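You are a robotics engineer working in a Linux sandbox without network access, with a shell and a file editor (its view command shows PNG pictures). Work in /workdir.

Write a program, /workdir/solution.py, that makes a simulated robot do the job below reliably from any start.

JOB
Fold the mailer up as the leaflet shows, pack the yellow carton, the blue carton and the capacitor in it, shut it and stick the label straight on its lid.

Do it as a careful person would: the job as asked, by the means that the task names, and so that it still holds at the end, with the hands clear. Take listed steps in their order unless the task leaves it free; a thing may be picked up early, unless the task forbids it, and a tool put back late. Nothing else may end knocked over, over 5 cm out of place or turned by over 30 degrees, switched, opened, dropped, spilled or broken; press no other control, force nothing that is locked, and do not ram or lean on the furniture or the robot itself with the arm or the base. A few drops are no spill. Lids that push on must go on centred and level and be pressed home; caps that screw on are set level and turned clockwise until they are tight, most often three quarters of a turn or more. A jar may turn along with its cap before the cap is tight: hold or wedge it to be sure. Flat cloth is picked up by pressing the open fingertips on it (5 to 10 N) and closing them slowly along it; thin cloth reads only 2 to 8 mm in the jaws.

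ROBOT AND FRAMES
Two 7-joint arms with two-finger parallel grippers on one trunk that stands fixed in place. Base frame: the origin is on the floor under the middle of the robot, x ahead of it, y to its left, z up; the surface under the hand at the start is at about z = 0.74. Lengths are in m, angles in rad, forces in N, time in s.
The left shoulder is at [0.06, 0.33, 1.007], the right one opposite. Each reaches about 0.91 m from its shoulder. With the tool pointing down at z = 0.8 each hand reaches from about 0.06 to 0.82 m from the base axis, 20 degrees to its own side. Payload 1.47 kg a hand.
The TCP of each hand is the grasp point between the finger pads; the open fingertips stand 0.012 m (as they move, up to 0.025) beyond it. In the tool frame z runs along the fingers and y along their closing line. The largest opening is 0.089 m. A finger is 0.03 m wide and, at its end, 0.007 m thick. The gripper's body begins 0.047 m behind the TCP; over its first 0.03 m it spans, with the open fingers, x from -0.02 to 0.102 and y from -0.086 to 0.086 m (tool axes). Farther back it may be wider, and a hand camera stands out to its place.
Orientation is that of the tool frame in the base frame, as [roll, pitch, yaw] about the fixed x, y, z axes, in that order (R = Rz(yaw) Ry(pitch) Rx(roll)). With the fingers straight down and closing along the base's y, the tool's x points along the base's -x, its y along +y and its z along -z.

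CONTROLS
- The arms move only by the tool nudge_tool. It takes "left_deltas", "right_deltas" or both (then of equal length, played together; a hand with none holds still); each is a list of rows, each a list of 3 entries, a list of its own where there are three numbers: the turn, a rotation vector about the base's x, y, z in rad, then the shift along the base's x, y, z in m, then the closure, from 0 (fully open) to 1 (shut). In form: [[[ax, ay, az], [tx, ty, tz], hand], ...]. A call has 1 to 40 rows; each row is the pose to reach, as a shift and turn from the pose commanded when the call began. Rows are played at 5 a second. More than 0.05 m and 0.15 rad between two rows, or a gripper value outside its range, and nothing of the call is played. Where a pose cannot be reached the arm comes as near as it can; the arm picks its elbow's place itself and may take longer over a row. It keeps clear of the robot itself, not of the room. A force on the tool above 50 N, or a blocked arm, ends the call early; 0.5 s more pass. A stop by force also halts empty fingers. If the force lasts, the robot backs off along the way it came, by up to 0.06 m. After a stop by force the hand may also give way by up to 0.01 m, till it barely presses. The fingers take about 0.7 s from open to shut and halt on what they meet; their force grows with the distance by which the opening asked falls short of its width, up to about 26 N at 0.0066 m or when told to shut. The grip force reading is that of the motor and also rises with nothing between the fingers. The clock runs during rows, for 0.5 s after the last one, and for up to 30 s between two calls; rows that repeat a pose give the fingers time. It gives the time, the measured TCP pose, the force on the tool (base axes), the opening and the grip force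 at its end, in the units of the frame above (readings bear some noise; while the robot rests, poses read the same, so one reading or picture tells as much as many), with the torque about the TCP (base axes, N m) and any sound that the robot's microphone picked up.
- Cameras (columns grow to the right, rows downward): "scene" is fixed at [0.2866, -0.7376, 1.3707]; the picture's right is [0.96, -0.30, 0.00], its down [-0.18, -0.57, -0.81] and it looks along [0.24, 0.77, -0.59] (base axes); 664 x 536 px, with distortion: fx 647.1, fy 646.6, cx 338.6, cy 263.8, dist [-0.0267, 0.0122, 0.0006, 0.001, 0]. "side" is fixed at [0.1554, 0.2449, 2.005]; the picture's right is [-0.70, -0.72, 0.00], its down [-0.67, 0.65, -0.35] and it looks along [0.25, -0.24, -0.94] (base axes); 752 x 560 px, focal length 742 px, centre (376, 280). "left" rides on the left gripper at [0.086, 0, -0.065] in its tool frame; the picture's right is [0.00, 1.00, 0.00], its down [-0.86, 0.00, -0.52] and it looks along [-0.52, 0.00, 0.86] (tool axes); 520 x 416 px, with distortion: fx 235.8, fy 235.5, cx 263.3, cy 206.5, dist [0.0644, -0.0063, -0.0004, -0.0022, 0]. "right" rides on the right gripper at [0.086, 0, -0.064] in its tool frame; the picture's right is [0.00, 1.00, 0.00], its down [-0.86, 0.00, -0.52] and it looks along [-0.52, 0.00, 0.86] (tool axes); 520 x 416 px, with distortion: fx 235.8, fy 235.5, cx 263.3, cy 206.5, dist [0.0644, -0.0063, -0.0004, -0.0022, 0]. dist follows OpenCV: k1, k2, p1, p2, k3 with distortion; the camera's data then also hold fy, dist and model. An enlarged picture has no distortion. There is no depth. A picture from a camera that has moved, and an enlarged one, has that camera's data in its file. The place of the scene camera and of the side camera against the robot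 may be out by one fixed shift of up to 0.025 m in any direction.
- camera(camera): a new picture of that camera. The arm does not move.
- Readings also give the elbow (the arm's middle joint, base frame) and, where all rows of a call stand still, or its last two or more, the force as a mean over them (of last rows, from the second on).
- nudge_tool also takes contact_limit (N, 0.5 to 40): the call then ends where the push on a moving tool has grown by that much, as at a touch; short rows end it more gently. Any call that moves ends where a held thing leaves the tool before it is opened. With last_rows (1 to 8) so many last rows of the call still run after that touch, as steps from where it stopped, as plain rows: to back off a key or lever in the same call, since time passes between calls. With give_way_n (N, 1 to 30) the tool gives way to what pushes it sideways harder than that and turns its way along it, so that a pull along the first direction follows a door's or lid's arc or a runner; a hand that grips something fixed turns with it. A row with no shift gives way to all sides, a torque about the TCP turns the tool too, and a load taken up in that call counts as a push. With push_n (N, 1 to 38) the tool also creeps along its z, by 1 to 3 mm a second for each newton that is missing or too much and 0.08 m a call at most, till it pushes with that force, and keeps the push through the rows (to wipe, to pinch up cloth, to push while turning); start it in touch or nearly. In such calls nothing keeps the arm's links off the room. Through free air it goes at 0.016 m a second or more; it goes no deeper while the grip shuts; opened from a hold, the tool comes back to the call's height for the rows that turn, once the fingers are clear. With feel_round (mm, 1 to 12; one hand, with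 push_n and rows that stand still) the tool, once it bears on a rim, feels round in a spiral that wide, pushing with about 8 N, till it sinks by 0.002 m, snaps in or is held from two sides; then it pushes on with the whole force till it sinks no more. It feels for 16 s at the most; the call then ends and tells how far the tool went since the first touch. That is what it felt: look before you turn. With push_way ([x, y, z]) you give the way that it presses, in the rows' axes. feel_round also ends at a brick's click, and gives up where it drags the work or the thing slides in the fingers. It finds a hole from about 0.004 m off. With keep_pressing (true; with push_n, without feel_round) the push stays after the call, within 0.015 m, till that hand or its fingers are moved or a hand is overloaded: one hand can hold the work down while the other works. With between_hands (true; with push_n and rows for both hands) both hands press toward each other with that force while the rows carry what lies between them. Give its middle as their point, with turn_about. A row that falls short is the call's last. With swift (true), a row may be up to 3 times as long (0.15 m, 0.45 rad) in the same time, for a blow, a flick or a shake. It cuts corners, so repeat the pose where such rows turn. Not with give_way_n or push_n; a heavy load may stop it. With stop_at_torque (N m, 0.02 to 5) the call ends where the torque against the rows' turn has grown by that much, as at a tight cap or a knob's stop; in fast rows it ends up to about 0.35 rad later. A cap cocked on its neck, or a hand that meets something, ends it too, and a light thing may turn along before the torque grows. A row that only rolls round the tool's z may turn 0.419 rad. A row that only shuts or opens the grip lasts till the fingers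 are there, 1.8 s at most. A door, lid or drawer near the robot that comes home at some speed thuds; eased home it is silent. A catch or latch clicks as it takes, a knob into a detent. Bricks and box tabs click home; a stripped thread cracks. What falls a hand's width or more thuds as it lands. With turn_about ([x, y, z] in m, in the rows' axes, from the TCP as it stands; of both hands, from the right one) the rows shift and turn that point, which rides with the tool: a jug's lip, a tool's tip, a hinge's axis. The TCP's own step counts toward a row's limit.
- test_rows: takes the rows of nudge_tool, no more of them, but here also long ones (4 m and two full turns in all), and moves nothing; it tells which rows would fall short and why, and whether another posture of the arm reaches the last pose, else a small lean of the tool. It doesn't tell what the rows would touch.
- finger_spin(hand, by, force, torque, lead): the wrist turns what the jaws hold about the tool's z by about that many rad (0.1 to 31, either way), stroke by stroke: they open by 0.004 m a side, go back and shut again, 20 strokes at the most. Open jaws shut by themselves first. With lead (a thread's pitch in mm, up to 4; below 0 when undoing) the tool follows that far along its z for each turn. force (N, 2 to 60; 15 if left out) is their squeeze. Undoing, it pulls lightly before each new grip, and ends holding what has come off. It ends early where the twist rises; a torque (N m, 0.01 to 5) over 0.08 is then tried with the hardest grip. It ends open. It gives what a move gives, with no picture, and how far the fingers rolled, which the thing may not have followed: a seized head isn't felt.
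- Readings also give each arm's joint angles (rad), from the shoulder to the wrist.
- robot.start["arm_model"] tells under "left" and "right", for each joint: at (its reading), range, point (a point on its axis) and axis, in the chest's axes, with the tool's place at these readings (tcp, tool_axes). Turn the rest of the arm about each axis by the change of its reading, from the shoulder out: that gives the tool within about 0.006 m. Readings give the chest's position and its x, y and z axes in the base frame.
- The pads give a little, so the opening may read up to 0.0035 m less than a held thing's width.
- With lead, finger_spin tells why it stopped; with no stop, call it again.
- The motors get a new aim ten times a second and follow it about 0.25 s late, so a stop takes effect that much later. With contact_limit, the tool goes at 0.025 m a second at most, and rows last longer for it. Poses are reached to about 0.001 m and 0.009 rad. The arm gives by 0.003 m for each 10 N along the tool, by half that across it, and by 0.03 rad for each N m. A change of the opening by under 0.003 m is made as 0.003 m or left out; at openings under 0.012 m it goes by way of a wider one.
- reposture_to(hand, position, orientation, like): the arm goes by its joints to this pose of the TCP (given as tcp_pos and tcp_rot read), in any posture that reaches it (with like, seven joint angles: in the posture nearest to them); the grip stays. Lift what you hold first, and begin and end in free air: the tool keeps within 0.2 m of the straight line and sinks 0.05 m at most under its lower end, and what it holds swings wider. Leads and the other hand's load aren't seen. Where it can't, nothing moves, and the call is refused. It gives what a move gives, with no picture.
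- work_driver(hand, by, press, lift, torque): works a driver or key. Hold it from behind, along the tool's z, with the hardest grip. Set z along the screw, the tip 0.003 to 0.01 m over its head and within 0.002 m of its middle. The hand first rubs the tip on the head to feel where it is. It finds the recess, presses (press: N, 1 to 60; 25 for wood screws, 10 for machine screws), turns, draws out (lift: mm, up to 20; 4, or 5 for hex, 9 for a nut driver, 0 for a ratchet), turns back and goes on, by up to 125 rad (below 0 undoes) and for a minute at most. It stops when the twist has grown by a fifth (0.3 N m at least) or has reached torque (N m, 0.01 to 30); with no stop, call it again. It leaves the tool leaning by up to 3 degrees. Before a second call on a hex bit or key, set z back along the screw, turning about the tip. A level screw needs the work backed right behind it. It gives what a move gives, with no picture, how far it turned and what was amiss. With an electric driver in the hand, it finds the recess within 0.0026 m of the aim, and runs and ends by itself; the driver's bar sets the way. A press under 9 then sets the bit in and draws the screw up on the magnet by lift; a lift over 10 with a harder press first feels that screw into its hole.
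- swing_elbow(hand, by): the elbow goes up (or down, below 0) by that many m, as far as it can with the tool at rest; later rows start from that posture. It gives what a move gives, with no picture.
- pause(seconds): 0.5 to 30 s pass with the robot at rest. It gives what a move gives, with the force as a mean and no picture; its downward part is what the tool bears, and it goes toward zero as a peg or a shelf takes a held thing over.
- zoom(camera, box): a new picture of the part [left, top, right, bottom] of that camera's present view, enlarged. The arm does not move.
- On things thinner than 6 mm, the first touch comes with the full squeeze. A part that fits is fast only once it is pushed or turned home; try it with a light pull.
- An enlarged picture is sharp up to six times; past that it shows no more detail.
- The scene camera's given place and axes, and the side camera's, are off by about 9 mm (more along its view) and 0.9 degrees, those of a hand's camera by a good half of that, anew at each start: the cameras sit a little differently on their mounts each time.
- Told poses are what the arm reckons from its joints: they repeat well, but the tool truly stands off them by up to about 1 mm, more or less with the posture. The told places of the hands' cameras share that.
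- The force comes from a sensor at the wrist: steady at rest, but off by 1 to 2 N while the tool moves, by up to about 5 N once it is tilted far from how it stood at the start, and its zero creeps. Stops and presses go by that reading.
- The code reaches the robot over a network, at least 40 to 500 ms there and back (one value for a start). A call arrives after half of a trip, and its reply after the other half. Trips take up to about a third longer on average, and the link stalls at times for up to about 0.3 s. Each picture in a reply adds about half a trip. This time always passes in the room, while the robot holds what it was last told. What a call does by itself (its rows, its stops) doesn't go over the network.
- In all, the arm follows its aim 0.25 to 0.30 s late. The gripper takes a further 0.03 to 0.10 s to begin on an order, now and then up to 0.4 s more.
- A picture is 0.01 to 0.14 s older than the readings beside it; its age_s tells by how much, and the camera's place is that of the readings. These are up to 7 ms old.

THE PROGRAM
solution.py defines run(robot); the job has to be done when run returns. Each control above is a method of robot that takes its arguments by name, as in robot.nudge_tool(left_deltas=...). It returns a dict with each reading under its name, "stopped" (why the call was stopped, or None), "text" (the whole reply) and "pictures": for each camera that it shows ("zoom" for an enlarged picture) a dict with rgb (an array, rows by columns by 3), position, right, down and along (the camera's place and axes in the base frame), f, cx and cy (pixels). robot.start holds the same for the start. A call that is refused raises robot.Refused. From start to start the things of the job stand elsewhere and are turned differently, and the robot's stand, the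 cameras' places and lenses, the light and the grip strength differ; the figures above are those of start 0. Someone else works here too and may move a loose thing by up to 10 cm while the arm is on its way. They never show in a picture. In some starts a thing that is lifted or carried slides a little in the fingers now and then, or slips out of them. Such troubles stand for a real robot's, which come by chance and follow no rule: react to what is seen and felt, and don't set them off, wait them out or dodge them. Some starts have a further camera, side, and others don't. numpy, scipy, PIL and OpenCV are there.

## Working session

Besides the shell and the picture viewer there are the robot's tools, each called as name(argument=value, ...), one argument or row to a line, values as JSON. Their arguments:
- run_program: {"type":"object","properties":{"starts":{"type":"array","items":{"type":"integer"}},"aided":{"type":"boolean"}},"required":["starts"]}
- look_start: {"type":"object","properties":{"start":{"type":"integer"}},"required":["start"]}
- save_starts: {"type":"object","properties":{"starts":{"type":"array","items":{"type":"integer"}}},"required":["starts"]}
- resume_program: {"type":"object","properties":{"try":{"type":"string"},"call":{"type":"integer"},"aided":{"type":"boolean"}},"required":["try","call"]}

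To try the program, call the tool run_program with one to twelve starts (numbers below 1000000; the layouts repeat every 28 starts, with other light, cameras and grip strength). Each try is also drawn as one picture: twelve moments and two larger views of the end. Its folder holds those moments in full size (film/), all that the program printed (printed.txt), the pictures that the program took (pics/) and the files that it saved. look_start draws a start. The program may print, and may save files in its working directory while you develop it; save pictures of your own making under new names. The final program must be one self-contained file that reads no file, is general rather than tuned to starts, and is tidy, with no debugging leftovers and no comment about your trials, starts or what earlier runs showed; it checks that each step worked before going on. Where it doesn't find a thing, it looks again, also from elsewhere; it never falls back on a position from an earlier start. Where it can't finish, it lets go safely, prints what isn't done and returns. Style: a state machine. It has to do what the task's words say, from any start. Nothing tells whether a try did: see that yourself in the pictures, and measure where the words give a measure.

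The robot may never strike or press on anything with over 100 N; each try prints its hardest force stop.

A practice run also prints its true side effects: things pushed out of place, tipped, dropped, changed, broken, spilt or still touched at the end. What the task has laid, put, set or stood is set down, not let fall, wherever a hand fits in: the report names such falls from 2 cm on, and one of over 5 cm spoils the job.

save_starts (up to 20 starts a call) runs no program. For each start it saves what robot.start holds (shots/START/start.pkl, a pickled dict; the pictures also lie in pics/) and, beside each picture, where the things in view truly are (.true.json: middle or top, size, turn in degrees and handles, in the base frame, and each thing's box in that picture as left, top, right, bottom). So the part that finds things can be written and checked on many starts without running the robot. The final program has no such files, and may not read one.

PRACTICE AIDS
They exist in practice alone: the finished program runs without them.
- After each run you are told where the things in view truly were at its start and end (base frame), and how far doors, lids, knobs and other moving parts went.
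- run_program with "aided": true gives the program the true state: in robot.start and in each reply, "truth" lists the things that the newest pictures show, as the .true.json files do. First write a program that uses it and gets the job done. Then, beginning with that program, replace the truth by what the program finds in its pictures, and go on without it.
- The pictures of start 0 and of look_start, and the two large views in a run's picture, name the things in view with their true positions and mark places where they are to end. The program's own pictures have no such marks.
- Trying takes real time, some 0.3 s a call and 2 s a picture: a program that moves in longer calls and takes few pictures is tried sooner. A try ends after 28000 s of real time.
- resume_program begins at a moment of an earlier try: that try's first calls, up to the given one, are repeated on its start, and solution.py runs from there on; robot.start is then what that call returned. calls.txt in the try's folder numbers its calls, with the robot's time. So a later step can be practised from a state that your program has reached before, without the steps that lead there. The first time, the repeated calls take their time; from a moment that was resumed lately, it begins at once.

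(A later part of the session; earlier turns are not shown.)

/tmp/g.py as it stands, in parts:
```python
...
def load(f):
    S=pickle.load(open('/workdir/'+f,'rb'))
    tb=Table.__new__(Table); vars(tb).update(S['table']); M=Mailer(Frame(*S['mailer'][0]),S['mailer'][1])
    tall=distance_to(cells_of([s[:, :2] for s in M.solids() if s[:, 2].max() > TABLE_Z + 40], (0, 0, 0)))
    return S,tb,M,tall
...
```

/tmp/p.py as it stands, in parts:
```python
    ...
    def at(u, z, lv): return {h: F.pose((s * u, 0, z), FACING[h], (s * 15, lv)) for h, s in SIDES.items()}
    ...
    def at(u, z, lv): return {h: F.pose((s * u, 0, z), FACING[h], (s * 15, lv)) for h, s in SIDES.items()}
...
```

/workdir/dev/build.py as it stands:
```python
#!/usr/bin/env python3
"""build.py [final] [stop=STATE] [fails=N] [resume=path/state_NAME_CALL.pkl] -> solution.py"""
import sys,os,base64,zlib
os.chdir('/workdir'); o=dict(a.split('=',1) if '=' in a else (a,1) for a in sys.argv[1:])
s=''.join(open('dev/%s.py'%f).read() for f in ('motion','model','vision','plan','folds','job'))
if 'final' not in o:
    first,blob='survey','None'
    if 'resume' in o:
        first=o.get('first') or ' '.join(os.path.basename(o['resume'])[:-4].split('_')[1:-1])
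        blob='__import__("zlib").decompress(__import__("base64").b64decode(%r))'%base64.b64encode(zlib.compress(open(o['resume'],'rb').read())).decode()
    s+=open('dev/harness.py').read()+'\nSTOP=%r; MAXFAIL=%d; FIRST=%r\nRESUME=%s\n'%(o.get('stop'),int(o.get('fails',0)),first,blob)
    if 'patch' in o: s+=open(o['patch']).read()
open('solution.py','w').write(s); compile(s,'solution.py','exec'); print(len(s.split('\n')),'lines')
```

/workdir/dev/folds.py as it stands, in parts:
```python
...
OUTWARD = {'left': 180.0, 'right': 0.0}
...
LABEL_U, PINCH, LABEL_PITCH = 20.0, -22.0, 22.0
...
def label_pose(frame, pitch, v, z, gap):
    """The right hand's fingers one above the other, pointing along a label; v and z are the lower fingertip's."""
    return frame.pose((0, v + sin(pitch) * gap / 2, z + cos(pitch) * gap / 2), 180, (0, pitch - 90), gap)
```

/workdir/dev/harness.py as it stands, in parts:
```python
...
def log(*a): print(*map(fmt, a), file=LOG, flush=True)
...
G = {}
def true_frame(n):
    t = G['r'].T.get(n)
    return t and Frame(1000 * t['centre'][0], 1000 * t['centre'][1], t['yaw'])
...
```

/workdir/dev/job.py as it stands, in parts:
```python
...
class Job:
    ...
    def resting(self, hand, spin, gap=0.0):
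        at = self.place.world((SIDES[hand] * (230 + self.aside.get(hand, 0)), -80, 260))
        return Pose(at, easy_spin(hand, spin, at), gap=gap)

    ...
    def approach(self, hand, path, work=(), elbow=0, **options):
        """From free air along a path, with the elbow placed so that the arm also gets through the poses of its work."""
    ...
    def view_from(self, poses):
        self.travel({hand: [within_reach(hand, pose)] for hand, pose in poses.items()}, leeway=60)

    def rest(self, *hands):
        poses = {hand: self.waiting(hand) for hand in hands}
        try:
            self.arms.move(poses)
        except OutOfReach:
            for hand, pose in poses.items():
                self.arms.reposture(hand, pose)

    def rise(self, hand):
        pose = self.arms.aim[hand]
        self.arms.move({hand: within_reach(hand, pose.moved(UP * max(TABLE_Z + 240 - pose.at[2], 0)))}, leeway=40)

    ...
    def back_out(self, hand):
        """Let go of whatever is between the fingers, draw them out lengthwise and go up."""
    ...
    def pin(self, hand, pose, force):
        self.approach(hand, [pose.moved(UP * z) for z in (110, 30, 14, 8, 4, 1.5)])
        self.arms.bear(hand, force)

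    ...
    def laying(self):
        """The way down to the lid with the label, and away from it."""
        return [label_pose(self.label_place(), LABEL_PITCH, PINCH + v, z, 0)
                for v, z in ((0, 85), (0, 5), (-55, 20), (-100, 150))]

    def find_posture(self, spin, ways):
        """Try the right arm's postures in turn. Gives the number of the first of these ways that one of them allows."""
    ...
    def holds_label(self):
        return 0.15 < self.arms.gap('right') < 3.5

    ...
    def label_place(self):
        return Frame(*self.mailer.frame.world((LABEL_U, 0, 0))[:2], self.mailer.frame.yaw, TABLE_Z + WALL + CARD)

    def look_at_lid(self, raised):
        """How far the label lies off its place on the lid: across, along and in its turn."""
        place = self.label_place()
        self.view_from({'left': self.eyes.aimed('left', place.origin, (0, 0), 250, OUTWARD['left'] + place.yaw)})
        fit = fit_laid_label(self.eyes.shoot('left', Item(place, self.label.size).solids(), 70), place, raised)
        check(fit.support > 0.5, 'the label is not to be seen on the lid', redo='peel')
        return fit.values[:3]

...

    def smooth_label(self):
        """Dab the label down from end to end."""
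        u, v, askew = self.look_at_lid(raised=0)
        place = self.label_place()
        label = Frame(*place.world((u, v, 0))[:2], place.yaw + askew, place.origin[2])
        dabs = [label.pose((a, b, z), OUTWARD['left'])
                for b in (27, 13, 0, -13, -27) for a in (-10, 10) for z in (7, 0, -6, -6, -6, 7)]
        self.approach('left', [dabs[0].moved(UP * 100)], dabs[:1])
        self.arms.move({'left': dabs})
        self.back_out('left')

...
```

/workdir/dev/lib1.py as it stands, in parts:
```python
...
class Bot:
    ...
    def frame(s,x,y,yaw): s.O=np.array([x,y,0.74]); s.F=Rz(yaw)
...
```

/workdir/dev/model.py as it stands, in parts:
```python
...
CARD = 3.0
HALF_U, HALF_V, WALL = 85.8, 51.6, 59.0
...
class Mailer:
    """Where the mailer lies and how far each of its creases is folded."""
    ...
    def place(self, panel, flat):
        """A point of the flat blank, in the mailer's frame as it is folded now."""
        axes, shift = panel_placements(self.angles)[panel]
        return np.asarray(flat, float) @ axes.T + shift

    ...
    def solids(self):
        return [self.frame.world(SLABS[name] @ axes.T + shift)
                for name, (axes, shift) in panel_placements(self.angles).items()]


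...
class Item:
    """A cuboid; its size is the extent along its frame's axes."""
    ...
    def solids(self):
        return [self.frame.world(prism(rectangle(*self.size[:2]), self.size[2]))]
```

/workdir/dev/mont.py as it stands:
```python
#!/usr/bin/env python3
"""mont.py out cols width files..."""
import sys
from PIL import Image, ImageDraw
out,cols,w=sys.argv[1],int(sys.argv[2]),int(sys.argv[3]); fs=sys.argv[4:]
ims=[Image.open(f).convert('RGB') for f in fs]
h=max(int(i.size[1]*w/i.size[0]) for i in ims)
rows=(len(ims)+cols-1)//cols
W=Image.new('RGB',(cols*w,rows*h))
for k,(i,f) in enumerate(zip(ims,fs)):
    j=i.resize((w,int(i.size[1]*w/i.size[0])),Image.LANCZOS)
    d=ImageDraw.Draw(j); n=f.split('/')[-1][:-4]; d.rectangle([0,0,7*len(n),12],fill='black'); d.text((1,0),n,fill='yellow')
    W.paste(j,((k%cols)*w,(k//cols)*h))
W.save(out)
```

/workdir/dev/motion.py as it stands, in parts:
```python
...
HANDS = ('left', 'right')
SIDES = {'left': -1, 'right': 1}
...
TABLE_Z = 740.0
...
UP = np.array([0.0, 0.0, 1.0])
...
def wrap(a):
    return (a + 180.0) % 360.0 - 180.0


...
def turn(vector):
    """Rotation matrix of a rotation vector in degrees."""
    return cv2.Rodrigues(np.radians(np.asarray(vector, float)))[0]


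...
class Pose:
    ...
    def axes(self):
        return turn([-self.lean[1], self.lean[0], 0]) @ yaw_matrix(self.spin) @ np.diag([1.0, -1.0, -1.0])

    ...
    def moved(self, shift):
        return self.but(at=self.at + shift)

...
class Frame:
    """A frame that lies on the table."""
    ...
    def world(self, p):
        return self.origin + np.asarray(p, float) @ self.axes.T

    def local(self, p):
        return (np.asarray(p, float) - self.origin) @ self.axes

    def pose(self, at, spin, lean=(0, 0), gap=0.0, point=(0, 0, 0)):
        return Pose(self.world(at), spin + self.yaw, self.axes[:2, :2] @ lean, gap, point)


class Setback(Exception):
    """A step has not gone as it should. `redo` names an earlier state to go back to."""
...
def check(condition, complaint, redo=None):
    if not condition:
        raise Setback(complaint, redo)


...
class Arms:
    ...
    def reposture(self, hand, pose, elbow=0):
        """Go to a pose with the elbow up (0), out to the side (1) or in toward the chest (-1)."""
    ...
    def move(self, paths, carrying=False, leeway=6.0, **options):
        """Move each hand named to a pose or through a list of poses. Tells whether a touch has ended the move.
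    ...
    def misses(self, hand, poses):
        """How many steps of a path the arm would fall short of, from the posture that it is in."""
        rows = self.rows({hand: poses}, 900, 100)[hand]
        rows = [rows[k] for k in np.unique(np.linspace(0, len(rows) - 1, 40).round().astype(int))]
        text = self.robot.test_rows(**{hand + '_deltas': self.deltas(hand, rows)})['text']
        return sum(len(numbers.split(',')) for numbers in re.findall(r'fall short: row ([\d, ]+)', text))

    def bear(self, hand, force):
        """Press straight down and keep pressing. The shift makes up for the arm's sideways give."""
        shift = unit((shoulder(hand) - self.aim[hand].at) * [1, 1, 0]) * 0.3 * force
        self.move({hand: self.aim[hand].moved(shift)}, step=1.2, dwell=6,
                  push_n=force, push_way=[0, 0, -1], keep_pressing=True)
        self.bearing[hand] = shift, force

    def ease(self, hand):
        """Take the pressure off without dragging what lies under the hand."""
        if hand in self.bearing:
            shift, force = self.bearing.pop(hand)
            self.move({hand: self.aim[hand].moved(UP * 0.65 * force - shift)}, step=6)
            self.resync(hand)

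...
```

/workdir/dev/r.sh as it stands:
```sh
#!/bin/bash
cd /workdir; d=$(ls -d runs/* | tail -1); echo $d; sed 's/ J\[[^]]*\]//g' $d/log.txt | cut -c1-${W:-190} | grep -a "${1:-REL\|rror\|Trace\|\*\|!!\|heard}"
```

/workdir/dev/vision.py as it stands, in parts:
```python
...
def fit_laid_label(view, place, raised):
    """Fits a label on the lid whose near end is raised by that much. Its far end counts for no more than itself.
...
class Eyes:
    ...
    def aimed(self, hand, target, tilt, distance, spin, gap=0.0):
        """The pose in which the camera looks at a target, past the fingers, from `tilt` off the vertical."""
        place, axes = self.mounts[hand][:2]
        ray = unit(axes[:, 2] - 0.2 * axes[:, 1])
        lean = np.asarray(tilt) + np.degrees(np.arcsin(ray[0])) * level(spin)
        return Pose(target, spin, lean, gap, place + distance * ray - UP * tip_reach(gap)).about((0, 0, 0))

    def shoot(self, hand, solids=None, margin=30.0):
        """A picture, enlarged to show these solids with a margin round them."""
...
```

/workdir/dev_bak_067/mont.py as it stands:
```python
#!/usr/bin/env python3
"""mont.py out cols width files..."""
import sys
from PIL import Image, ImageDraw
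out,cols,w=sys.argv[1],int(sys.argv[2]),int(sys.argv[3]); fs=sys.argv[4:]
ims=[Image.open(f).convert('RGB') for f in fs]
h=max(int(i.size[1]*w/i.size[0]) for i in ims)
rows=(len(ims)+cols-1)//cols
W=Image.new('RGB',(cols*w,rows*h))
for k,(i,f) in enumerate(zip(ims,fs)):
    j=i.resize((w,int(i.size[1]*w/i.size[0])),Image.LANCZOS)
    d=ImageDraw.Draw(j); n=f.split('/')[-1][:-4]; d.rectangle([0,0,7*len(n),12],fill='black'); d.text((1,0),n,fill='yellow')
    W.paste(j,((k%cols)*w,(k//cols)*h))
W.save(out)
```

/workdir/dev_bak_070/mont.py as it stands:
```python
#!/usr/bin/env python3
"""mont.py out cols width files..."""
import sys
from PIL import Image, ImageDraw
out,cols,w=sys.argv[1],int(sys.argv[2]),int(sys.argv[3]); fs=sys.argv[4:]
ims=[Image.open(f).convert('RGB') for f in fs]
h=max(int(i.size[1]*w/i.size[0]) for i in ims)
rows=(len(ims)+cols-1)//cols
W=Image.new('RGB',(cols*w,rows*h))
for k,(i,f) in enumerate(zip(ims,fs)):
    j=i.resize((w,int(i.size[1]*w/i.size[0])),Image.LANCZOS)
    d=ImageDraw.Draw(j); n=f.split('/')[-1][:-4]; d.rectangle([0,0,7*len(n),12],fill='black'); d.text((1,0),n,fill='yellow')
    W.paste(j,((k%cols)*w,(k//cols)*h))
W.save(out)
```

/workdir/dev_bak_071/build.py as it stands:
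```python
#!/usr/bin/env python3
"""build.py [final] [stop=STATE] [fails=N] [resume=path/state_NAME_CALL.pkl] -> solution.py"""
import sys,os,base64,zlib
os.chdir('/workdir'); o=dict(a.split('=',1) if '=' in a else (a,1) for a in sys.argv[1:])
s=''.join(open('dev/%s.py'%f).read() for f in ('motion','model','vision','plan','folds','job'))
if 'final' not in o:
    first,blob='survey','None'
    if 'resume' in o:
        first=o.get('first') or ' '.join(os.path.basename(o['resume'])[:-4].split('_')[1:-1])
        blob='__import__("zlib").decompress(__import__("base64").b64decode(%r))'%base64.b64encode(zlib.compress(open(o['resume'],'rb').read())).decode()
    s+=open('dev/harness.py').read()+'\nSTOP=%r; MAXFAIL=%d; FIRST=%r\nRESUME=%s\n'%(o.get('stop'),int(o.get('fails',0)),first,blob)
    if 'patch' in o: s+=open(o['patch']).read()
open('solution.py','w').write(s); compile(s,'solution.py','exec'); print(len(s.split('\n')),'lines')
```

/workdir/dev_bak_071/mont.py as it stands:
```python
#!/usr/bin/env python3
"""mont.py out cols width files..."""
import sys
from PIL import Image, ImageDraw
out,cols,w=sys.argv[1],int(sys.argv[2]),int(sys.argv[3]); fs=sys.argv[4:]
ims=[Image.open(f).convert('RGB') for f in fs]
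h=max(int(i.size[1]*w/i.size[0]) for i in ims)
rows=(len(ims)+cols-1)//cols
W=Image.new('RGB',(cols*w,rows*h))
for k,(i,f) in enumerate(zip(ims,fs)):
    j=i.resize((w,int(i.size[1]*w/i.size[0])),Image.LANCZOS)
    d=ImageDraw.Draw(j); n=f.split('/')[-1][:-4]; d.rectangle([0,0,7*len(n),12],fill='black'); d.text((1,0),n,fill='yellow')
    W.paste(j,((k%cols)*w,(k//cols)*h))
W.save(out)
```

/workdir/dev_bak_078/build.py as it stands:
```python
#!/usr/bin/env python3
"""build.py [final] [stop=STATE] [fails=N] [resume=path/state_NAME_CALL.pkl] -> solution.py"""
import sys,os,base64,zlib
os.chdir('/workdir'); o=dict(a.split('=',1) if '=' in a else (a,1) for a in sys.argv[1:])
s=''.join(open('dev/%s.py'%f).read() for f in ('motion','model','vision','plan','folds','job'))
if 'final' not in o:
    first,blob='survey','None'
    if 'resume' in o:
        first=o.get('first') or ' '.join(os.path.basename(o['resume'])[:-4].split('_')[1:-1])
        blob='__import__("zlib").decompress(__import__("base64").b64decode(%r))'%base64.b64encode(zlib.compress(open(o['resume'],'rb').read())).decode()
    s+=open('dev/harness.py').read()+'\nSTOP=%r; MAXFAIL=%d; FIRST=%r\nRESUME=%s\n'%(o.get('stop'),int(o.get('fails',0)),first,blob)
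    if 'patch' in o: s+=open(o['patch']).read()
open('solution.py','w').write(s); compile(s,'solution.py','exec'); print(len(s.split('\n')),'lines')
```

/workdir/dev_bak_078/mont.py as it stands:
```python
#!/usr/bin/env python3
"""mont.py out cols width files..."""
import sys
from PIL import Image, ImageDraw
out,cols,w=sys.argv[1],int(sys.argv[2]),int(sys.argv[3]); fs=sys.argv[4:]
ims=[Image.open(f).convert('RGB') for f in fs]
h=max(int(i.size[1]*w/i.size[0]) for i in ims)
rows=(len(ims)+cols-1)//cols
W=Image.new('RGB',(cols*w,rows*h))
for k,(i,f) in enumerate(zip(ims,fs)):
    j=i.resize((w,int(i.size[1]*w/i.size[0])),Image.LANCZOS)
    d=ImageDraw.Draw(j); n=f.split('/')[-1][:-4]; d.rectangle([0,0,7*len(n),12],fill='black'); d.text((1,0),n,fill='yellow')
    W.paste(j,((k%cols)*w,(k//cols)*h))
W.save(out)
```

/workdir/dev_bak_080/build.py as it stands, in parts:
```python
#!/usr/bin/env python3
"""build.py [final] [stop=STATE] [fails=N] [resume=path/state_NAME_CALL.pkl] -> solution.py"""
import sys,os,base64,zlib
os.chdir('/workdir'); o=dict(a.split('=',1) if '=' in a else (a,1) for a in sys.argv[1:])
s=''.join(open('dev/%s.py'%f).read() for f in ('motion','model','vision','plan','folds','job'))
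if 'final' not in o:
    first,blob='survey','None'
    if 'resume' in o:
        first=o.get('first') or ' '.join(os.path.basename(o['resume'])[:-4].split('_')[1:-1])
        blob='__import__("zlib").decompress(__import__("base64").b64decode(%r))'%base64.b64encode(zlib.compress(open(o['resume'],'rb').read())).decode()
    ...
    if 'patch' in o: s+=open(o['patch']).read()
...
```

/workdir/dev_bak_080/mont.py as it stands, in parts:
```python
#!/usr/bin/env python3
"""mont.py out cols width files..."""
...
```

```bash
cd /workdir && sed 's/ J\[/ [/g' runs/110_start179/log.txt | cut -c1-260 | grep -av "^start" | sed -n 1,48p; tail -30 runs/110_start179/calls.txt
```

```text
  . 5 t1141 body r [19.8,-22.6,92.3] [-0.4,2.1,1] g0.4 [37,44,34,98,-103,64,36] | lid=91 F=89 tuck=88 Rtop=92 Rw=95 Rin=87 Rout=90 Ltop=91 B=91 Lw=94 Lfe=89 Lin=88 Lout=90 
  . 6 t1144 body r [19.7,-22.5,67.1] [-0.4,1.9,1.2] g0.4 [38,47,32,97,-105,64,38] | 
REL laid label on lid [20,-1.4,3] tilt 0 yaw 0.00
  . 8 t1150 pin l [19.5,20.4,64.2] [1.2,-0.7,1.3] g0.0 [62,26,-51,119,27,47,89] | 
  . 9 t1152 bear l [19.4,18.9,61.5] [1.4,-0.8,6] g0.0 [62,26,-51,120,28,47,89] | 
REL pinned label on lid [20,-1.4,3] tilt 1 yaw 0.00
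  . 10 t1155 body l [19.4,18.9,61.5] [1.5,-0.9,7] g0.0 [62,26,-51,120,28,47,89] r [20.2,-19.9,71.4] [-1,1.8,1.2] g10.1 [38,46,32,97,-105,64,37] | 
REL opened label on lid [20,-1.4,3] tilt 2 yaw 0.00
  . 11 t1156 body l [19.4,18.9,61.5] [1.4,-0.9,6.9] g0.0 [62,26,-51,120,28,47,89] r [19.6,-22.1,71.8] [-0.4,1.7,0.9] g10.1 [38,46,32,97,-105,64,38] | 
REL withdrawn -2 label on lid [20,-1.4,4] tilt 7 yaw 0.00
  . 12 t1157 body l [19.4,18.9,61.5] [1.3,-0.9,7] g0.0 [62,26,-51,120,28,47,89] r [19.2,-24.7,71.9] [-0.7,2,1.4] g10.1 [38,46,32,97,-104,64,38] | 
REL withdrawn -4 label on lid [20,-1.4,4] tilt 7 yaw 0.00
  . 13 t1158 body l [19.4,18.9,61.5] [1.4,-0.9,7] g0.0 [62,26,-51,120,28,47,89] r [20,-25.5,71.9] [-0.5,1.8,1.5] g10.1 [38,46,32,98,-104,64,38] | 
REL withdrawn -6 label on lid [20,-1.4,3] tilt 5 yaw 0.00
  . 14 t1159 body l [19.4,18.9,61.5] [1.3,-0.9,6.9] g0.0 [62,26,-51,120,28,47,89] r [19.5,-27.7,72.2] [-0.7,1.7,0.9] g10.1 [39,46,32,98,-104,64,38] | 
REL withdrawn -8 label on lid [20,-1.4,3] tilt 4 yaw 0.00
  . 15 t1160 body l [19.4,18.9,61.5] [1.3,-0.9,7] g0.0 [62,26,-51,120,28,47,89] r [19.9,-29.8,72] [-0.3,2.1,0.9] g10.1 [39,46,32,98,-104,65,38] | 
REL withdrawn -10 label on lid [20,-1.4,4] tilt 7 yaw 0.00
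  . 16 t1161 body l [19.4,18.9,61.5] [1.4,-0.9,7] g0.0 [62,26,-51,120,28,47,89] r [19.4,-32.4,72.3] [-0.8,2.5,1.9] g9.7 [39,45,33,98,-104,65,38] | 
REL withdrawn -13 label on lid [20,-1.4,2] tilt 3 yaw 0.00
  . 17 t1164 body l [19.4,18.9,61.5] [1.4,-1,7] g0.0 [62,26,-51,120,28,47,89] r [19.8,-50.1,71.8] [-0.4,1.8,0.9] g10.1 [40,44,33,101,-103,66,40] | 
REL withdrawn -30 label on lid [20,-1.4,2] tilt 3 yaw 0.00
  . 18 t1166 body l [19.4,19,61.5] [1.5,-0.9,7] g0.0 [62,26,-51,120,28,47,89] r [19.6,-122.4,211.5] [-0.6,1.8,0.8] g0.0 [37,25,43,108,-87,70,30] | 
  . 19 t1167 ease l [19.7,19.8,62.4] [1.5,-0.4,1.3] g0.0 [62,26,-51,119,28,47,89] | 
  . 20 t1168 back_out l [19.7,19.8,107.3] [1.7,-0.6,1.4] g0.0 [66,21,-55,117,21,52,93] | 
  . 21 t1170 rise l [20.1,20.1,239.9] [1.8,-0.3,1.4] g0.0 [70,9,-60,105,8,71,102] | 
  . 22 t1173 rest l [-229.5,-80.1,260] [1.5,-0.3,1.4] g0.0 [53,-36,-55,124,-30,81,103] | 
REL left alone label on lid [20,-1.4,2] tilt 3 yaw 0.00
  . repo 23 r 0 [37,25,43,108,-87,70,30] [40,7,-1,99,0,74,125] 2.8s
  . 24 t1177 rest l [-229.2,-79.9,260] [1.5,-0.3,1.2] g0.0 [53,-36,-55,123,-30,81,103] r [229.6,-79.7,260.1] [0.7,0.9,0.1] g0.0 [40,7,-1,99,0,74,125] | 
  . repo 25 l 1 [53,-36,-55,123,-30,81,103] [83,-37,-83,118,-24,68,-165] 6.2s
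  . repo 26 r 1 [40,7,-1,99,0,74,125] [40,7,-1,99,0,74,125] 0.0s
  * 27 t1192 tilt_test l [-142.6,-0.5,178.8] [1.1,-0.3,1.4] g0.0 [91,-40,-88,115,-26,71,-162] r [129.5,11.7,168.7] [0.2,0.3,0.5] g0.0 [5,81,103,50,-71,105,-175] | right hand : row 8 (row 8: joint 7 at its end (1 is at the shoulder); short by 0.004 m and 0.087 
Traceback (most recent call last):
  File "solution.py", line 2265, in run
    try: body(job)
         ~~~~^^^^^
  File "solution.py", line 2301, in body
    tilt_test(self)
    ~~~~~~~~~^^^^^^
  File "solution.py", line 2251, in tilt_test
    arms.move({h: [at(115, 100, 20)[h], at(115, 32, 20)[h]] for h in HANDS}, leeway=30); arms.move(at(86, 32, 20), step=5, leeway=30)
    ~~~~~~~~~^^^^^^^^^^^^^^^^^^^^^^^^^^^^^^^^^^^^^^^^^^^^^^^^^^^^^^^^^^^^^^^^^^^^^^^^^^
  File "solution.py", line 274, in move
    stop, paths = self.attempt(paths, **options)
                  ~~~~~~~~~~~~^^^^^^^^^^^^^^^^^^
  File "solution.py", line 2165, in attempt
    out = _att(self, paths, *a, **k); r = self.reply; job = G['job']
472 1126.8 s test_rows
473 1131.5 s nudge_tool
474 1135.2 s nudge_tool
475 1138.3 s nudge_tool
476 1138.5 s camera
477 1138.8 s camera
478 1139.1 s camera
479 1139.3 s camera
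480 1141.4 s nudge_tool
481 1143.9 s nudge_tool
482 1144.0 s test_rows
483 1150.2 s nudge_tool
484 1152.5 s nudge_tool
485 1154.6 s nudge_tool
486 1155.7 s nudge_tool
487 1156.8 s nudge_tool
488 1158.0 s nudge_tool
489 1159.1 s nudge_tool
490 1160.2 s nudge_tool
491 1161.3 s nudge_tool
492 1163.5 s nudge_tool
493 1166.0 s nudge_tool
494 1167.1 s nudge_tool
495 1168.4 s nudge_tool
496 1170.2 s nudge_tool
497 1172.8 s nudge_tool
498 1175.6 s reposture_to
499 1176.7 s nudge_tool
500 1182.9 s reposture_to
501 1192.0 s nudge_tool
```

```bash
cd /workdir && cat >> dev/patch_truth.py <<'EOF'
EOF
cat > dev/patch_flick.py <<'EOF'

def on_box(job):
    r = G['r']; r.camera(camera='scene'); T = r.fresh
    if 'label' not in T or 'mailer' not in T: return None
    return np.r_[true_frame('mailer').local(1000 * np.array(T['label']['centre']))[:2], wrap(T['label']['yaw'] - T['mailer']['yaw'])]
def flick_test(job, hand='left'):
    arms, s = job.arms, SIDES[hand]
    before = on_box(job); F = true_frame('mailer')
    p = F.pose((s * 190, 0, 25), OUTWARD[hand])
    job.approach(hand, [p.moved(UP * 150), p], leeway=30)
    arms.move({hand: p.moved(F.axes @ (-s * 140, 0, 0))}, step=145, swift=True, dwell=3, leeway=40)
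    job.rise(hand); job.rest(hand)
    after = on_box(job)
    log('REL flick', before, after, 'box moved', F.local(true_frame('mailer').origin))
    return before, after
EOF
cat dev/patch_truth.py dev/patch_flick.py > /tmp/p.py; cat >> /tmp/p.py <<'EOF'
def body(self):
    arms = self.arms
    for h in HANDS: arms.reposture(h, self.resting(h, self.place.yaw + OUTWARD[h]))
    flick_test(self)
    self.mailer = Mailer(true_frame('mailer'), self.mailer.angles)
    t = true_frame('label')
    self.pin('left', Frame(*t.origin[:2], self.mailer.frame.yaw, TABLE_Z + WALL + CARD).pose((0, 20, 1), OUTWARD['left']), 7)
    self.back_out('left')
    flick_test(self, 'right')
EOF
python3 dev/build.py patch=/tmp/p.py
```

```text
2313 lines
```

resume_program(
  try="runs/110_start179",
  call=499,
  aided=true,
)

```text
start 179: the program ran to its end; ended at 1215 s after 27 calls; force stops 0; side effects: none; picture: runs/111_start179/film.png
truly, at the start (base frame, m): mailer middle [0.597, 0.13, 0.741], turned 152.0 degrees; yellow carton middle [0.561, 0.48, 0.749], turned 149.0 degrees; mailer inside top [0.595, 0.127, 0.743], turned 152.0 degrees; blue carton middle [0.691, 0.353, 0.748], turned 123.0 degrees; capacitor middle [0.52, 0.334, 0.749], turned 99.0 degrees; label middle [0.509, -0.194, 0.816], turned -112.0 degrees; mailer right lid wing middle [0.437, 0.034, 0.741], turned to 0.0 degrees (shut 90.0, open 0.0); mailer tuck flap middle [0.486, -0.078, 0.741], turned to -0.0 degrees (shut 90.0, open 0.0); mailer right front ear middle [0.542, 0.25, 0.741], turned to -0.0 degrees (shut 90.0, open 0.0); mailer lid middle [0.521, -0.011, 0.741], turned to -0.0 degrees (shut 90.0, open 0.0); mailer right back ear middle [0.467, 0.109, 0.741],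 turned to 0.0 degrees (shut 90.0, open 0.0); mailer right inner wall middle [0.438, 0.215, 0.741], turned to -0.0 degrees (shut 90.0, open 0.0); mailer right wall top middle [0.466, 0.2, 0.741], turned to -0.0 degrees (shut 90.0, open 0.0); mailer back wall middle [0.559, 0.058, 0.741], turned to -0.0 degrees (shut 90.0, open 0.0); folded blue t-shirt middle [0.67, 0.733, 0.769], turned -89.0 degrees; folded blue t-shirt middle [0.666, 0.723, 0.749], turned -91.0 degrees
truly, at the end (base frame, m): label middle [0.515, 0.269, 0.801], turned -84.0 degrees; mailer left wall top middle [0.512, 0.362, 0.8], turned to 90.6 degrees (shut 90.0, open 0.0); mailer left lid wing middle [0.514, 0.354, 0.778], turned to 89.1 degrees (shut 90.0, open 0.0); mailer left outer wall middle [0.512, 0.365, 0.771], turned to 89.5 degrees (shut 90.0, open 0.0); mailer left inner wall middle [0.513, 0.358, 0.772], turned to 88.7 degrees (shut 90.0, open 0.0); mailer lid middle [0.518, 0.279, 0.799], turned to 90.4 degrees (shut 90.0, open 0.0); mailer right wall top middle [0.523, 0.196, 0.8], turned to 90.8 degrees (shut 90.0, open 0.0); mailer front wall middle [0.466, 0.276, 0.771], turned to 89.3 degrees (shut 90.0, open 0.0); mailer right outer wall middle [0.523, 0.193, 0.771], turned to 89.5 degrees (shut 90.0, open 0.0); mailer right lid wing middle [0.523, 0.206, 0.778], turned to 94.1 degrees (shut 90.0, open 0.0); mailer right inner wall middle [0.523, 0.2, 0.772], turned to 88.5 degrees (shut 90.0, open 0.0); mailer back wall middle [0.569, 0.282, 0.771], turned to 91.0 degrees (shut 90.0, open 0.0); label feeder middle [0.554, -0.212, 0.777], turned -112.0 degrees; folded blue t-shirt middle [0.67, 0.733, 0.769], turned -89.0 degrees; folded blue t-shirt middle [0.666, 0.723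, 0.749], turned -91.0 degrees
truly, parts that move: mailer right lid wing turns from 90 (shut) to 0 (open) degrees: 0 at the start, 0 to 94.6 on the way, 94.1 at the end; mailer tuck flap turns from 90 (shut) to 0 (open) degrees: -0 at the start, -0 to 88.4 on the way, 88.1 at the end; mailer right front ear turns from 90 (shut) to 0 (open) degrees: -0 at the start, -0 to -0 on the way, -0 at the end; mailer lid turns from 90 (shut) to 0 (open) degrees: -0 at the start, -0 to 91.5 on the way, 90.4 at the end; mailer right back ear turns from 90 (shut) to 0 (open) degrees: 0 at the start, 0 to 0 on the way, 0 at the end; mailer right inner wall turns from 90 (shut) to 0 (open) degrees: -0 at the start, -0 to 88.5 on the way, 88.5 at the end; mailer right wall top turns from 90 (shut) to 0 (open) degrees: -0 at the start, -0 to 92 on the way, 90.8 at the end; mailer back wall turns from 90 (shut) to 0 (open) degrees: -0 at the start, -0 to 91.2 on the way, 91 at the end
```

```bash
cd /workdir; ls -la --time-style=full-iso solution.py runs/111_start179 | head; dev/r.sh .
```

```text
-rw-r--r-- 1 agent agent 121648 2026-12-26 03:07:56.112889491 +0000 solution.py

runs/111_start179:
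total 1036
drwxr-xr-x   4 agent agent   4096 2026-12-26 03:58:32.757884438 +0000 .
drwxr-xr-x 209 agent agent  12288 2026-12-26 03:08:35.057758000 +0000 ..
-rw-r--r--   1 agent agent  11551 1970-01-01 00:00:00.000000000 +0000 calls.txt
drwxr-xr-x   2 agent agent   4096 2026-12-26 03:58:32.745884438 +0000 film
-rw-r--r--   1 agent agent 896020 1970-01-01 00:00:00.000000000 +0000 film.png
-rw-r--r--   1 agent agent   1945 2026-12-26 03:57:53.829882797 +0000 log.txt
runs/111_start179
start {'right top': 92.0, 'left top': 91.3, 'left front ear': 89.4, 'right outer': 89.5, 'left outer': 89.5, 'right wing': 94.6, 'left wing': 93.9, 'right inner': 87.3, 'left inner': 88.0, '
  . repo 5 l 0 [53,-36,-55,123,-30,81,103] [-22,-17,4,125,1,72,75] 3.5s
  . repo 6 r 0 [40,7,-1,99,0,74,125] [40,7,-1,99,0,74,125] 0.9s
  . 9 t1185 flick_test l [-189.5,-0.9,24.9] [1.6,-0.7,1.6] g0.0 | Lout=90 Ltop=91 Lin=88 Lw=94 lid=92 F=89 B=91 Rw=95 Rin=87 Rtop=92 Rout=90 
  . 10 t1186 flick_test l [-49.7,-0.1,25.6] [2.2,-0.5,1.4] g0.0 | Lw=89 
  . 11 t1188 rise l [-50.1,-0.5,239.9] [1.3,-0.7,1] g0.0 | 
  . 12 t1191 rest l [-230.1,-80.9,259.9] [1.5,-0.3,1.6] g0.0 | 
REL flick None None box moved [0,0,0]
  . 15 t1196 pin l [56.5,16.6,64.4] [1.2,-0.3,1.8] g0.0 | 
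  . 16 t1198 bear l [55.2,15.1,61.4] [0.7,-2.5,6] g0.0 | 
  . 17 t1199 ease l [55.8,16.9,62.1] [1.1,-0.4,1.5] g0.0 | 
  . 18 t1200 back_out l [55.9,17.1,107.7] [1.3,-0.5,1.6] g0.0 | 
  . 19 t1202 rise l [56,16.5,240.6] [1.7,-0.5,1.2] g0.0 | 
  . 20 t1205 rest l [-229.5,-80.9,260.4] [1.4,-0.5,1.8] g0.0 | 
  . 23 t1208 flick_test r [189.8,-0.8,24.1] [0.7,1,0] g0.0 | 
  . 24 t1210 flick_test r [50.4,-0.4,24.7] [0.2,1.1,0.3] g0.0 | 
  . 25 t1212 rise r [97,-49,240] [0.7,1.1,0.2] g0.0 | 
  . 26 t1214 rest r [230.3,-80.3,259.5] [0.7,0.8,0.1] g0.0 | 
REL flick None None box moved [0,0,0]
== end call 27
```

```bash
cd /workdir && head -1 runs/111_start179/log.txt | cut -c300-900; ls runs/111_start179/pics runs/111_start179/film; uptime; nproc
```

```text
': [0.05, 0.068, 0.0], 'yaw': -86.0, 'tilt': 3, 'foot_top_z': [0.798, 0.802]} [-229.4,-80.1,260.1] [229.8,-79.6,260.2] 0.00
runs/111_start179/film:
00_1135s.png
01_1177s.png
02_1177s.png
03_1181s.png
04_1181s.png
05_1191s.png
06_1191s.png
07_1205s.png
08_1205s.png
09_1214s.png
10_1214s.png
11_1215s.png

runs/111_start179/pics:
560_left.json
560_left.png
561_right.json
561_right.png
562_scene.json
562_scene.png
563_left.json
563_left.png
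566_scene.json
566_scene.png
572_scene.json
572_scene.png
580_scene.json
580_scene.png
586_scene.json
586_scene.png
 03:59:04 up 18:14,  0 users,  load average: 0.10, 0.03, 0.01
2
```

```bash
cd /workdir && head -1 runs/111_start179/log.txt | grep -o "{'name': 'label.*" | cut -c1-300; python3 dev/mont.py v/f111.png 2 664 runs/111_start179/pics/566_scene.png runs/111_start179/pics/572_scene.png runs/111_start179/pics/580_scene.png runs/111_start179/pics/586_scene.png; sed -n '499,530p' runs/111_start179/calls.txt | head -12
```

```text
{'name': 'label', 'centre': [0.525, 0.206, 0.8], 'size': [0.05, 0.068, 0.0], 'yaw': -86.0, 'tilt': 3, 'foot_top_z': [0.798, 0.802]} [-229.4,-80.1,260.1] [229.8,-79.6,260.2] 0.00
499 1176.7 s nudge_tool
500 1176.9 s camera
501 1177.2 s camera
502 1177.5 s camera
503 1177.7 s camera
504 1180.2 s reposture_to
505 1181.1 s reposture_to
506 1181.4 s camera
507 1181.7 s test_rows
508 1184.8 s nudge_tool
509 1186.3 s nudge_tool
510 1188.4 s nudge_tool
```

View /workdir/v/f111.png

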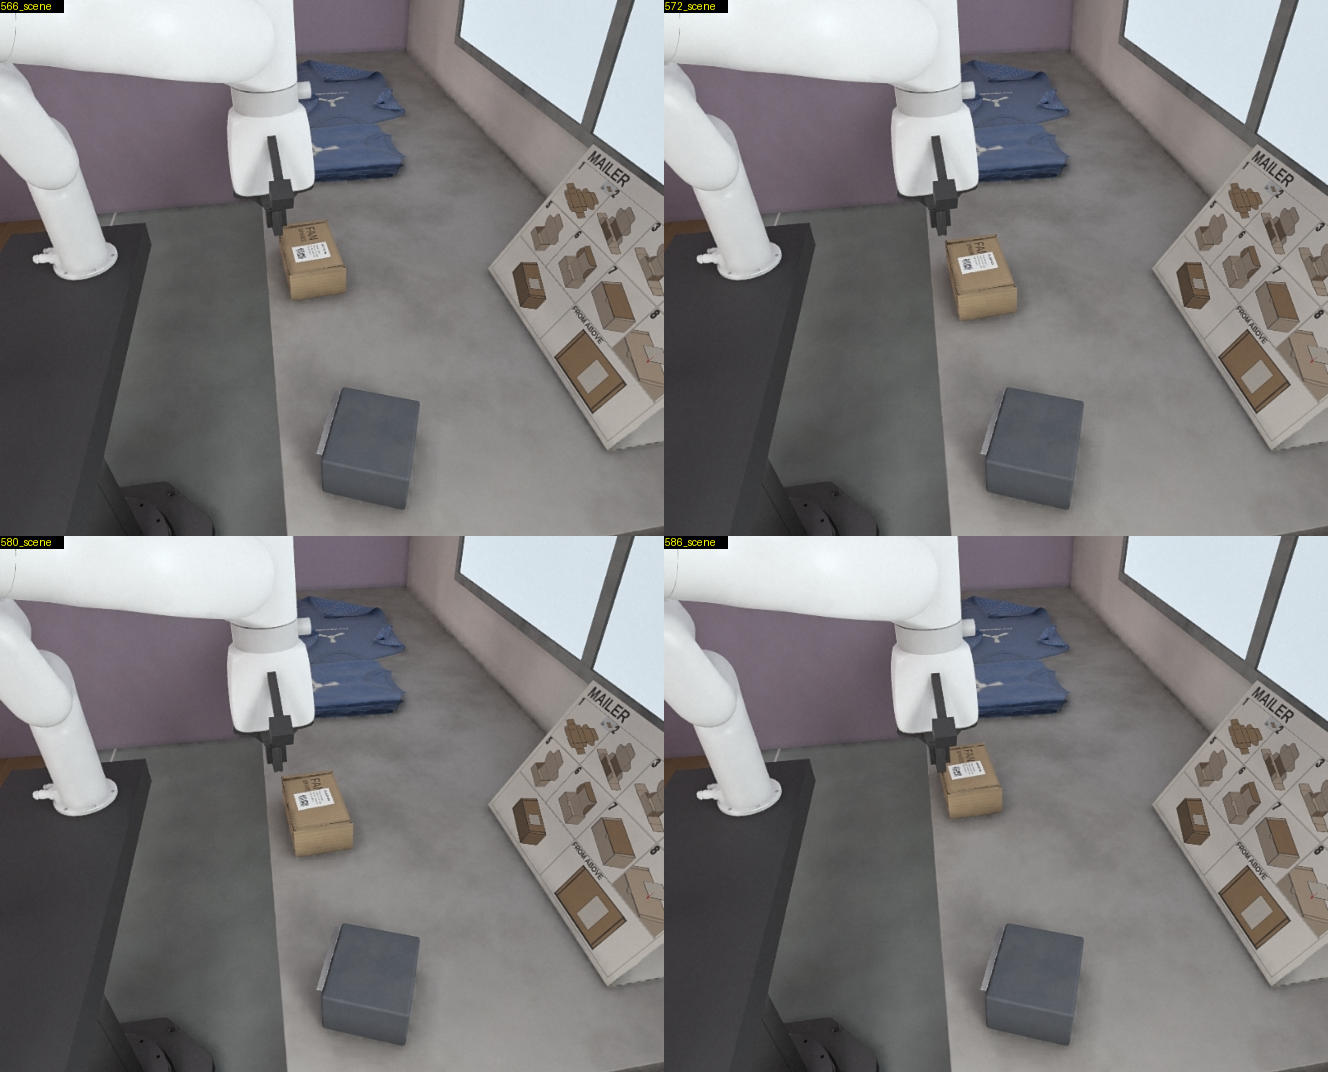

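```bash
cd /workdir && cat > /tmp/rect.py <<'EOF'
import json,cv2,numpy as np
out=[]
for n,cy in ((566,225),(572,172),(580,172),(586,279)):
    c=json.load(open(f'runs/111_start179/pics/{n}_scene.json')); im=cv2.imread(f'runs/111_start179/pics/{n}_scene.png')
    P,R,D,A=[np.array(c[k]) for k in ('position','right','down','along')]
    xs,ys=np.meshgrid(np.arange(440,620,0.5),np.arange(cy+130,cy-130,-0.5))
    W=np.stack([xs/1000,ys/1000,np.full_like(xs,0.8)],-1)-P
    u=c['cx']+c['f']*(W@R)/(W@A); v=c['cy']+c['f']*(W@D)/(W@A)
    out.append(cv2.remap(im,u.astype('f4'),v.astype('f4'),cv2.INTER_CUBIC))
cv2.imwrite('v/rect111.png',np.hstack(out))
EOF
python3 /tmp/rect.py
```

```text
(no output)
```

View /workdir/v/rect111.png

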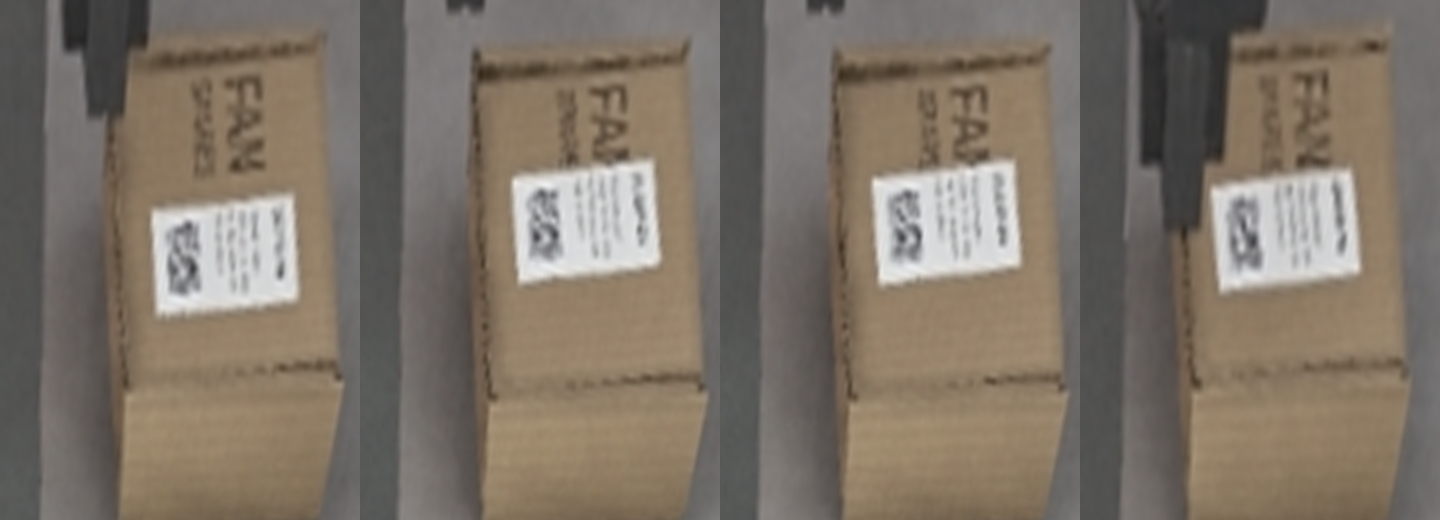

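```bash
cd /workdir
cp -r dev dev_bak_088 && python3 - <<'EOF'
s=open('dev/job.py').read()
a=s.index("    def look_at_lid(self, raised):"); b=s.index("    def smooth_label(self):")
new='''    def look_at_lid(self, raised, redo=None):
        """How far the label lies off its place on the lid: across, along and in its turn."""
        place = self.label_place()
        for tilt, distance in ((0, 250), (-15, 300)):
            station = self.eyes.aimed('left', place.origin, tilt * place.axes[:2, 0], distance,
                                      OUTWARD['left'] + place.yaw)
            self.view_from({'left': station})
            fit = fit_laid_label(self.eyes.shoot('left', Item(place, self.label.size).solids(), 70), place, raised)
            if fit.support > 0.5:
                return fit.values[:3]
        raise Setback('the label is not to be seen on the lid', redo)

    def aim_label(self):
        """Lower the label till its far end lies on the lid, straight and in its place. Gives the frame aimed at."""
        arms, aim = self.arms, self.label_place()
        if arms.misses('right', self.laying()):
            self.find_posture(aim.yaw + 180, [self.laying(), self.laying()[:-1]])
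        for last in (False, False, True):
            arms.move({'right': laying_pose(aim, 0, 85)}, carrying=True, step=24)
            arms.move({'right': [laying_pose(aim, 0, 60), laying_pose(aim, 0, 9)]}, carrying=True, step=6)
            u, v, askew = self.look_at_lid(raised=10, redo='peel')
            if last or np.hypot(u, v) < 3.5 and abs(askew) < 2.5:
                return aim
            arms.move({'right': laying_pose(aim, 0, 60)}, carrying=True, step=6)
            aim = Frame(*aim.world((-u, -v, 0))[:2], aim.yaw - askew, aim.origin[2])

    def stick_label(self):
        """Let go of the label and press it on. It clings to fingers, so each hand holds it as the other leaves.

        Glue that has taken and is pulled off again is spent, so the label is not pressed while it can come to lie
        flat with a finger still under it.
        """
        if not self.hold:
            return
        arms, aim = self.arms, self.aim_label()
        far_end = self.label_place().pose((0, 22, 1), OUTWARD['left'])
        arms.move({'right': laying_pose(aim, 0, 13)}, carrying=True, step=2)
        self.pin('left', far_end, 6)
        arms.move({'right': laying_pose(aim, -1, 13, 10)}, dwell=3)
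        arms.move({'right': laying_pose(aim, -6, 13, 10)}, step=2, dwell=2)
        arms.ease('left')
        arms.move({'left': far_end.moved(UP * 8)}, step=3)
        arms.move({'right': laying_pose(aim, -30, 13, 10)}, step=3)
        arms.move({'right': [laying_pose(aim, -34, 24, 10), laying_pose(aim, -34, 24)]}, step=12, dwell=3)
        check(not self.holds_label(), 'the label has stayed between the fingers')
        self.hold = None
        arms.move({'left': far_end.moved(UP * 1.5)}, step=2)
        arms.bear('left', 8)
        arms.move({'right': [laying_pose(aim, 0, z) for z in (24, 12, 7)]}, step=12)
        arms.bear('right', 6)
        self.back_out('left')
        arms.ease('right')
        arms.move({'right': [laying_pose(aim, 0, 24), laying_pose(aim, -100, 150)]}, step=20, leeway=40)
        arms.reposture('right', self.resting('right', aim.yaw + OUTWARD['right']))

'''
s=s[:a]+new+s[b:]
s=s.replace('''        return [label_pose(self.label_place(), LABEL_PITCH, PINCH + v, z, 0)
                for v, z in ((0, 85), (0, 5), (-55, 20), (-100, 150))]''','''        return [laying_pose(self.label_place(), v, z) for v, z in ((0, 85), (0, 5), (-55, 20), (-100, 150))]''')
open('dev/job.py','w').write(s)
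f=open('dev/folds.py').read()
f=f.rstrip('\n')+'''


def laying_pose(frame, v, z, gap=0.0):
    """The right hand over the lid; v counts from where it pinches a label that lies in this frame."""
    return label_pose(frame, LABEL_PITCH, PINCH + v, z, gap)
'''
open('dev/folds.py','w').write(f)
EOF
grep -n "def aimed" -A 14 dev/vision.py; tail -c 300 dev_bak_088/folds.py | od -c | tail -3; head -3 dev/job.py; sed -n 440,457p dev/job.py
```

```text
372:    def aimed(self, hand, target, tilt, distance, spin, gap=0.0):
373-        """The pose in which the camera looks at a target, past the fingers, from `tilt` off the vertical."""
374-        place, axes = self.mounts[hand][:2]
375-        ray = unit(axes[:, 2] - 0.2 * axes[:, 1])
376-        lean = np.asarray(tilt) + np.degrees(np.arcsin(ray[0])) * level(spin)
377-        return Pose(target, spin, lean, gap, place + distance * ray - UP * tip_reach(gap)).about((0, 0, 0))
378-
379-    def shoot(self, hand, solids=None, margin=30.0):
380-        """A picture, enlarged to show these solids with a margin round them."""
381-        place, axes, f, centre, size = self.mounts[hand]
382-        poses = {h: self.arms.measured(h) for h in HANDS}
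383-        low, high = np.zeros(2), size
384-        if solids is not None:
385-            points = ((np.vstack(solids) - poses[hand].tcp) @ poses[hand].axes - place) @ axes
386-            depth = np.maximum(points[:, 2:], 50)
0000420       1   8   0   ,       (   0   ,       p   i   t   c   h    
0000440   -       9   0   )   ,       g   a   p   )  \n
0000454


# ---------------------------------------------------------------- the job
            self.reach_in(hand, path, push_n=3, push_way=[0, 0, -1])
        self.items[name] = self.lying(name, *frame.world((goal, v, 0))[:2], item.frame.yaw)

    def look_inside(self, name, hand):
        """Measure an item that is believed to lie in the mailer. Gives its corners in the mailer's frame."""
        frame, item = self.mailer.frame, self.items[name]
        if self.arms.aim[hand].at[2] < TABLE_Z + 200:
            self.arms.move({hand: self.arms.aim[hand].moved(self.along(0, -15, 60))})
            self.rise(hand)
        tilt, spin = self.along(SIDES[hand] * 8, -5, 0)[:2], OUTWARD[hand] + frame.yaw
        self.view_from({hand: self.eyes.aimed(hand, frame.world((0, -8, 10)), tilt, 330, spin, FULL_GAP)})
        views = [self.eyes.shoot(hand, self.mailer.solids()[:1], 70)]
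        self.items[name], fit = fit_item(views, name, item, 8)
        if fit.support < 0.3:
            self.search(name)
        return frame.local(self.items[name].solids()[0])

    def pack(self, name, goal):
```

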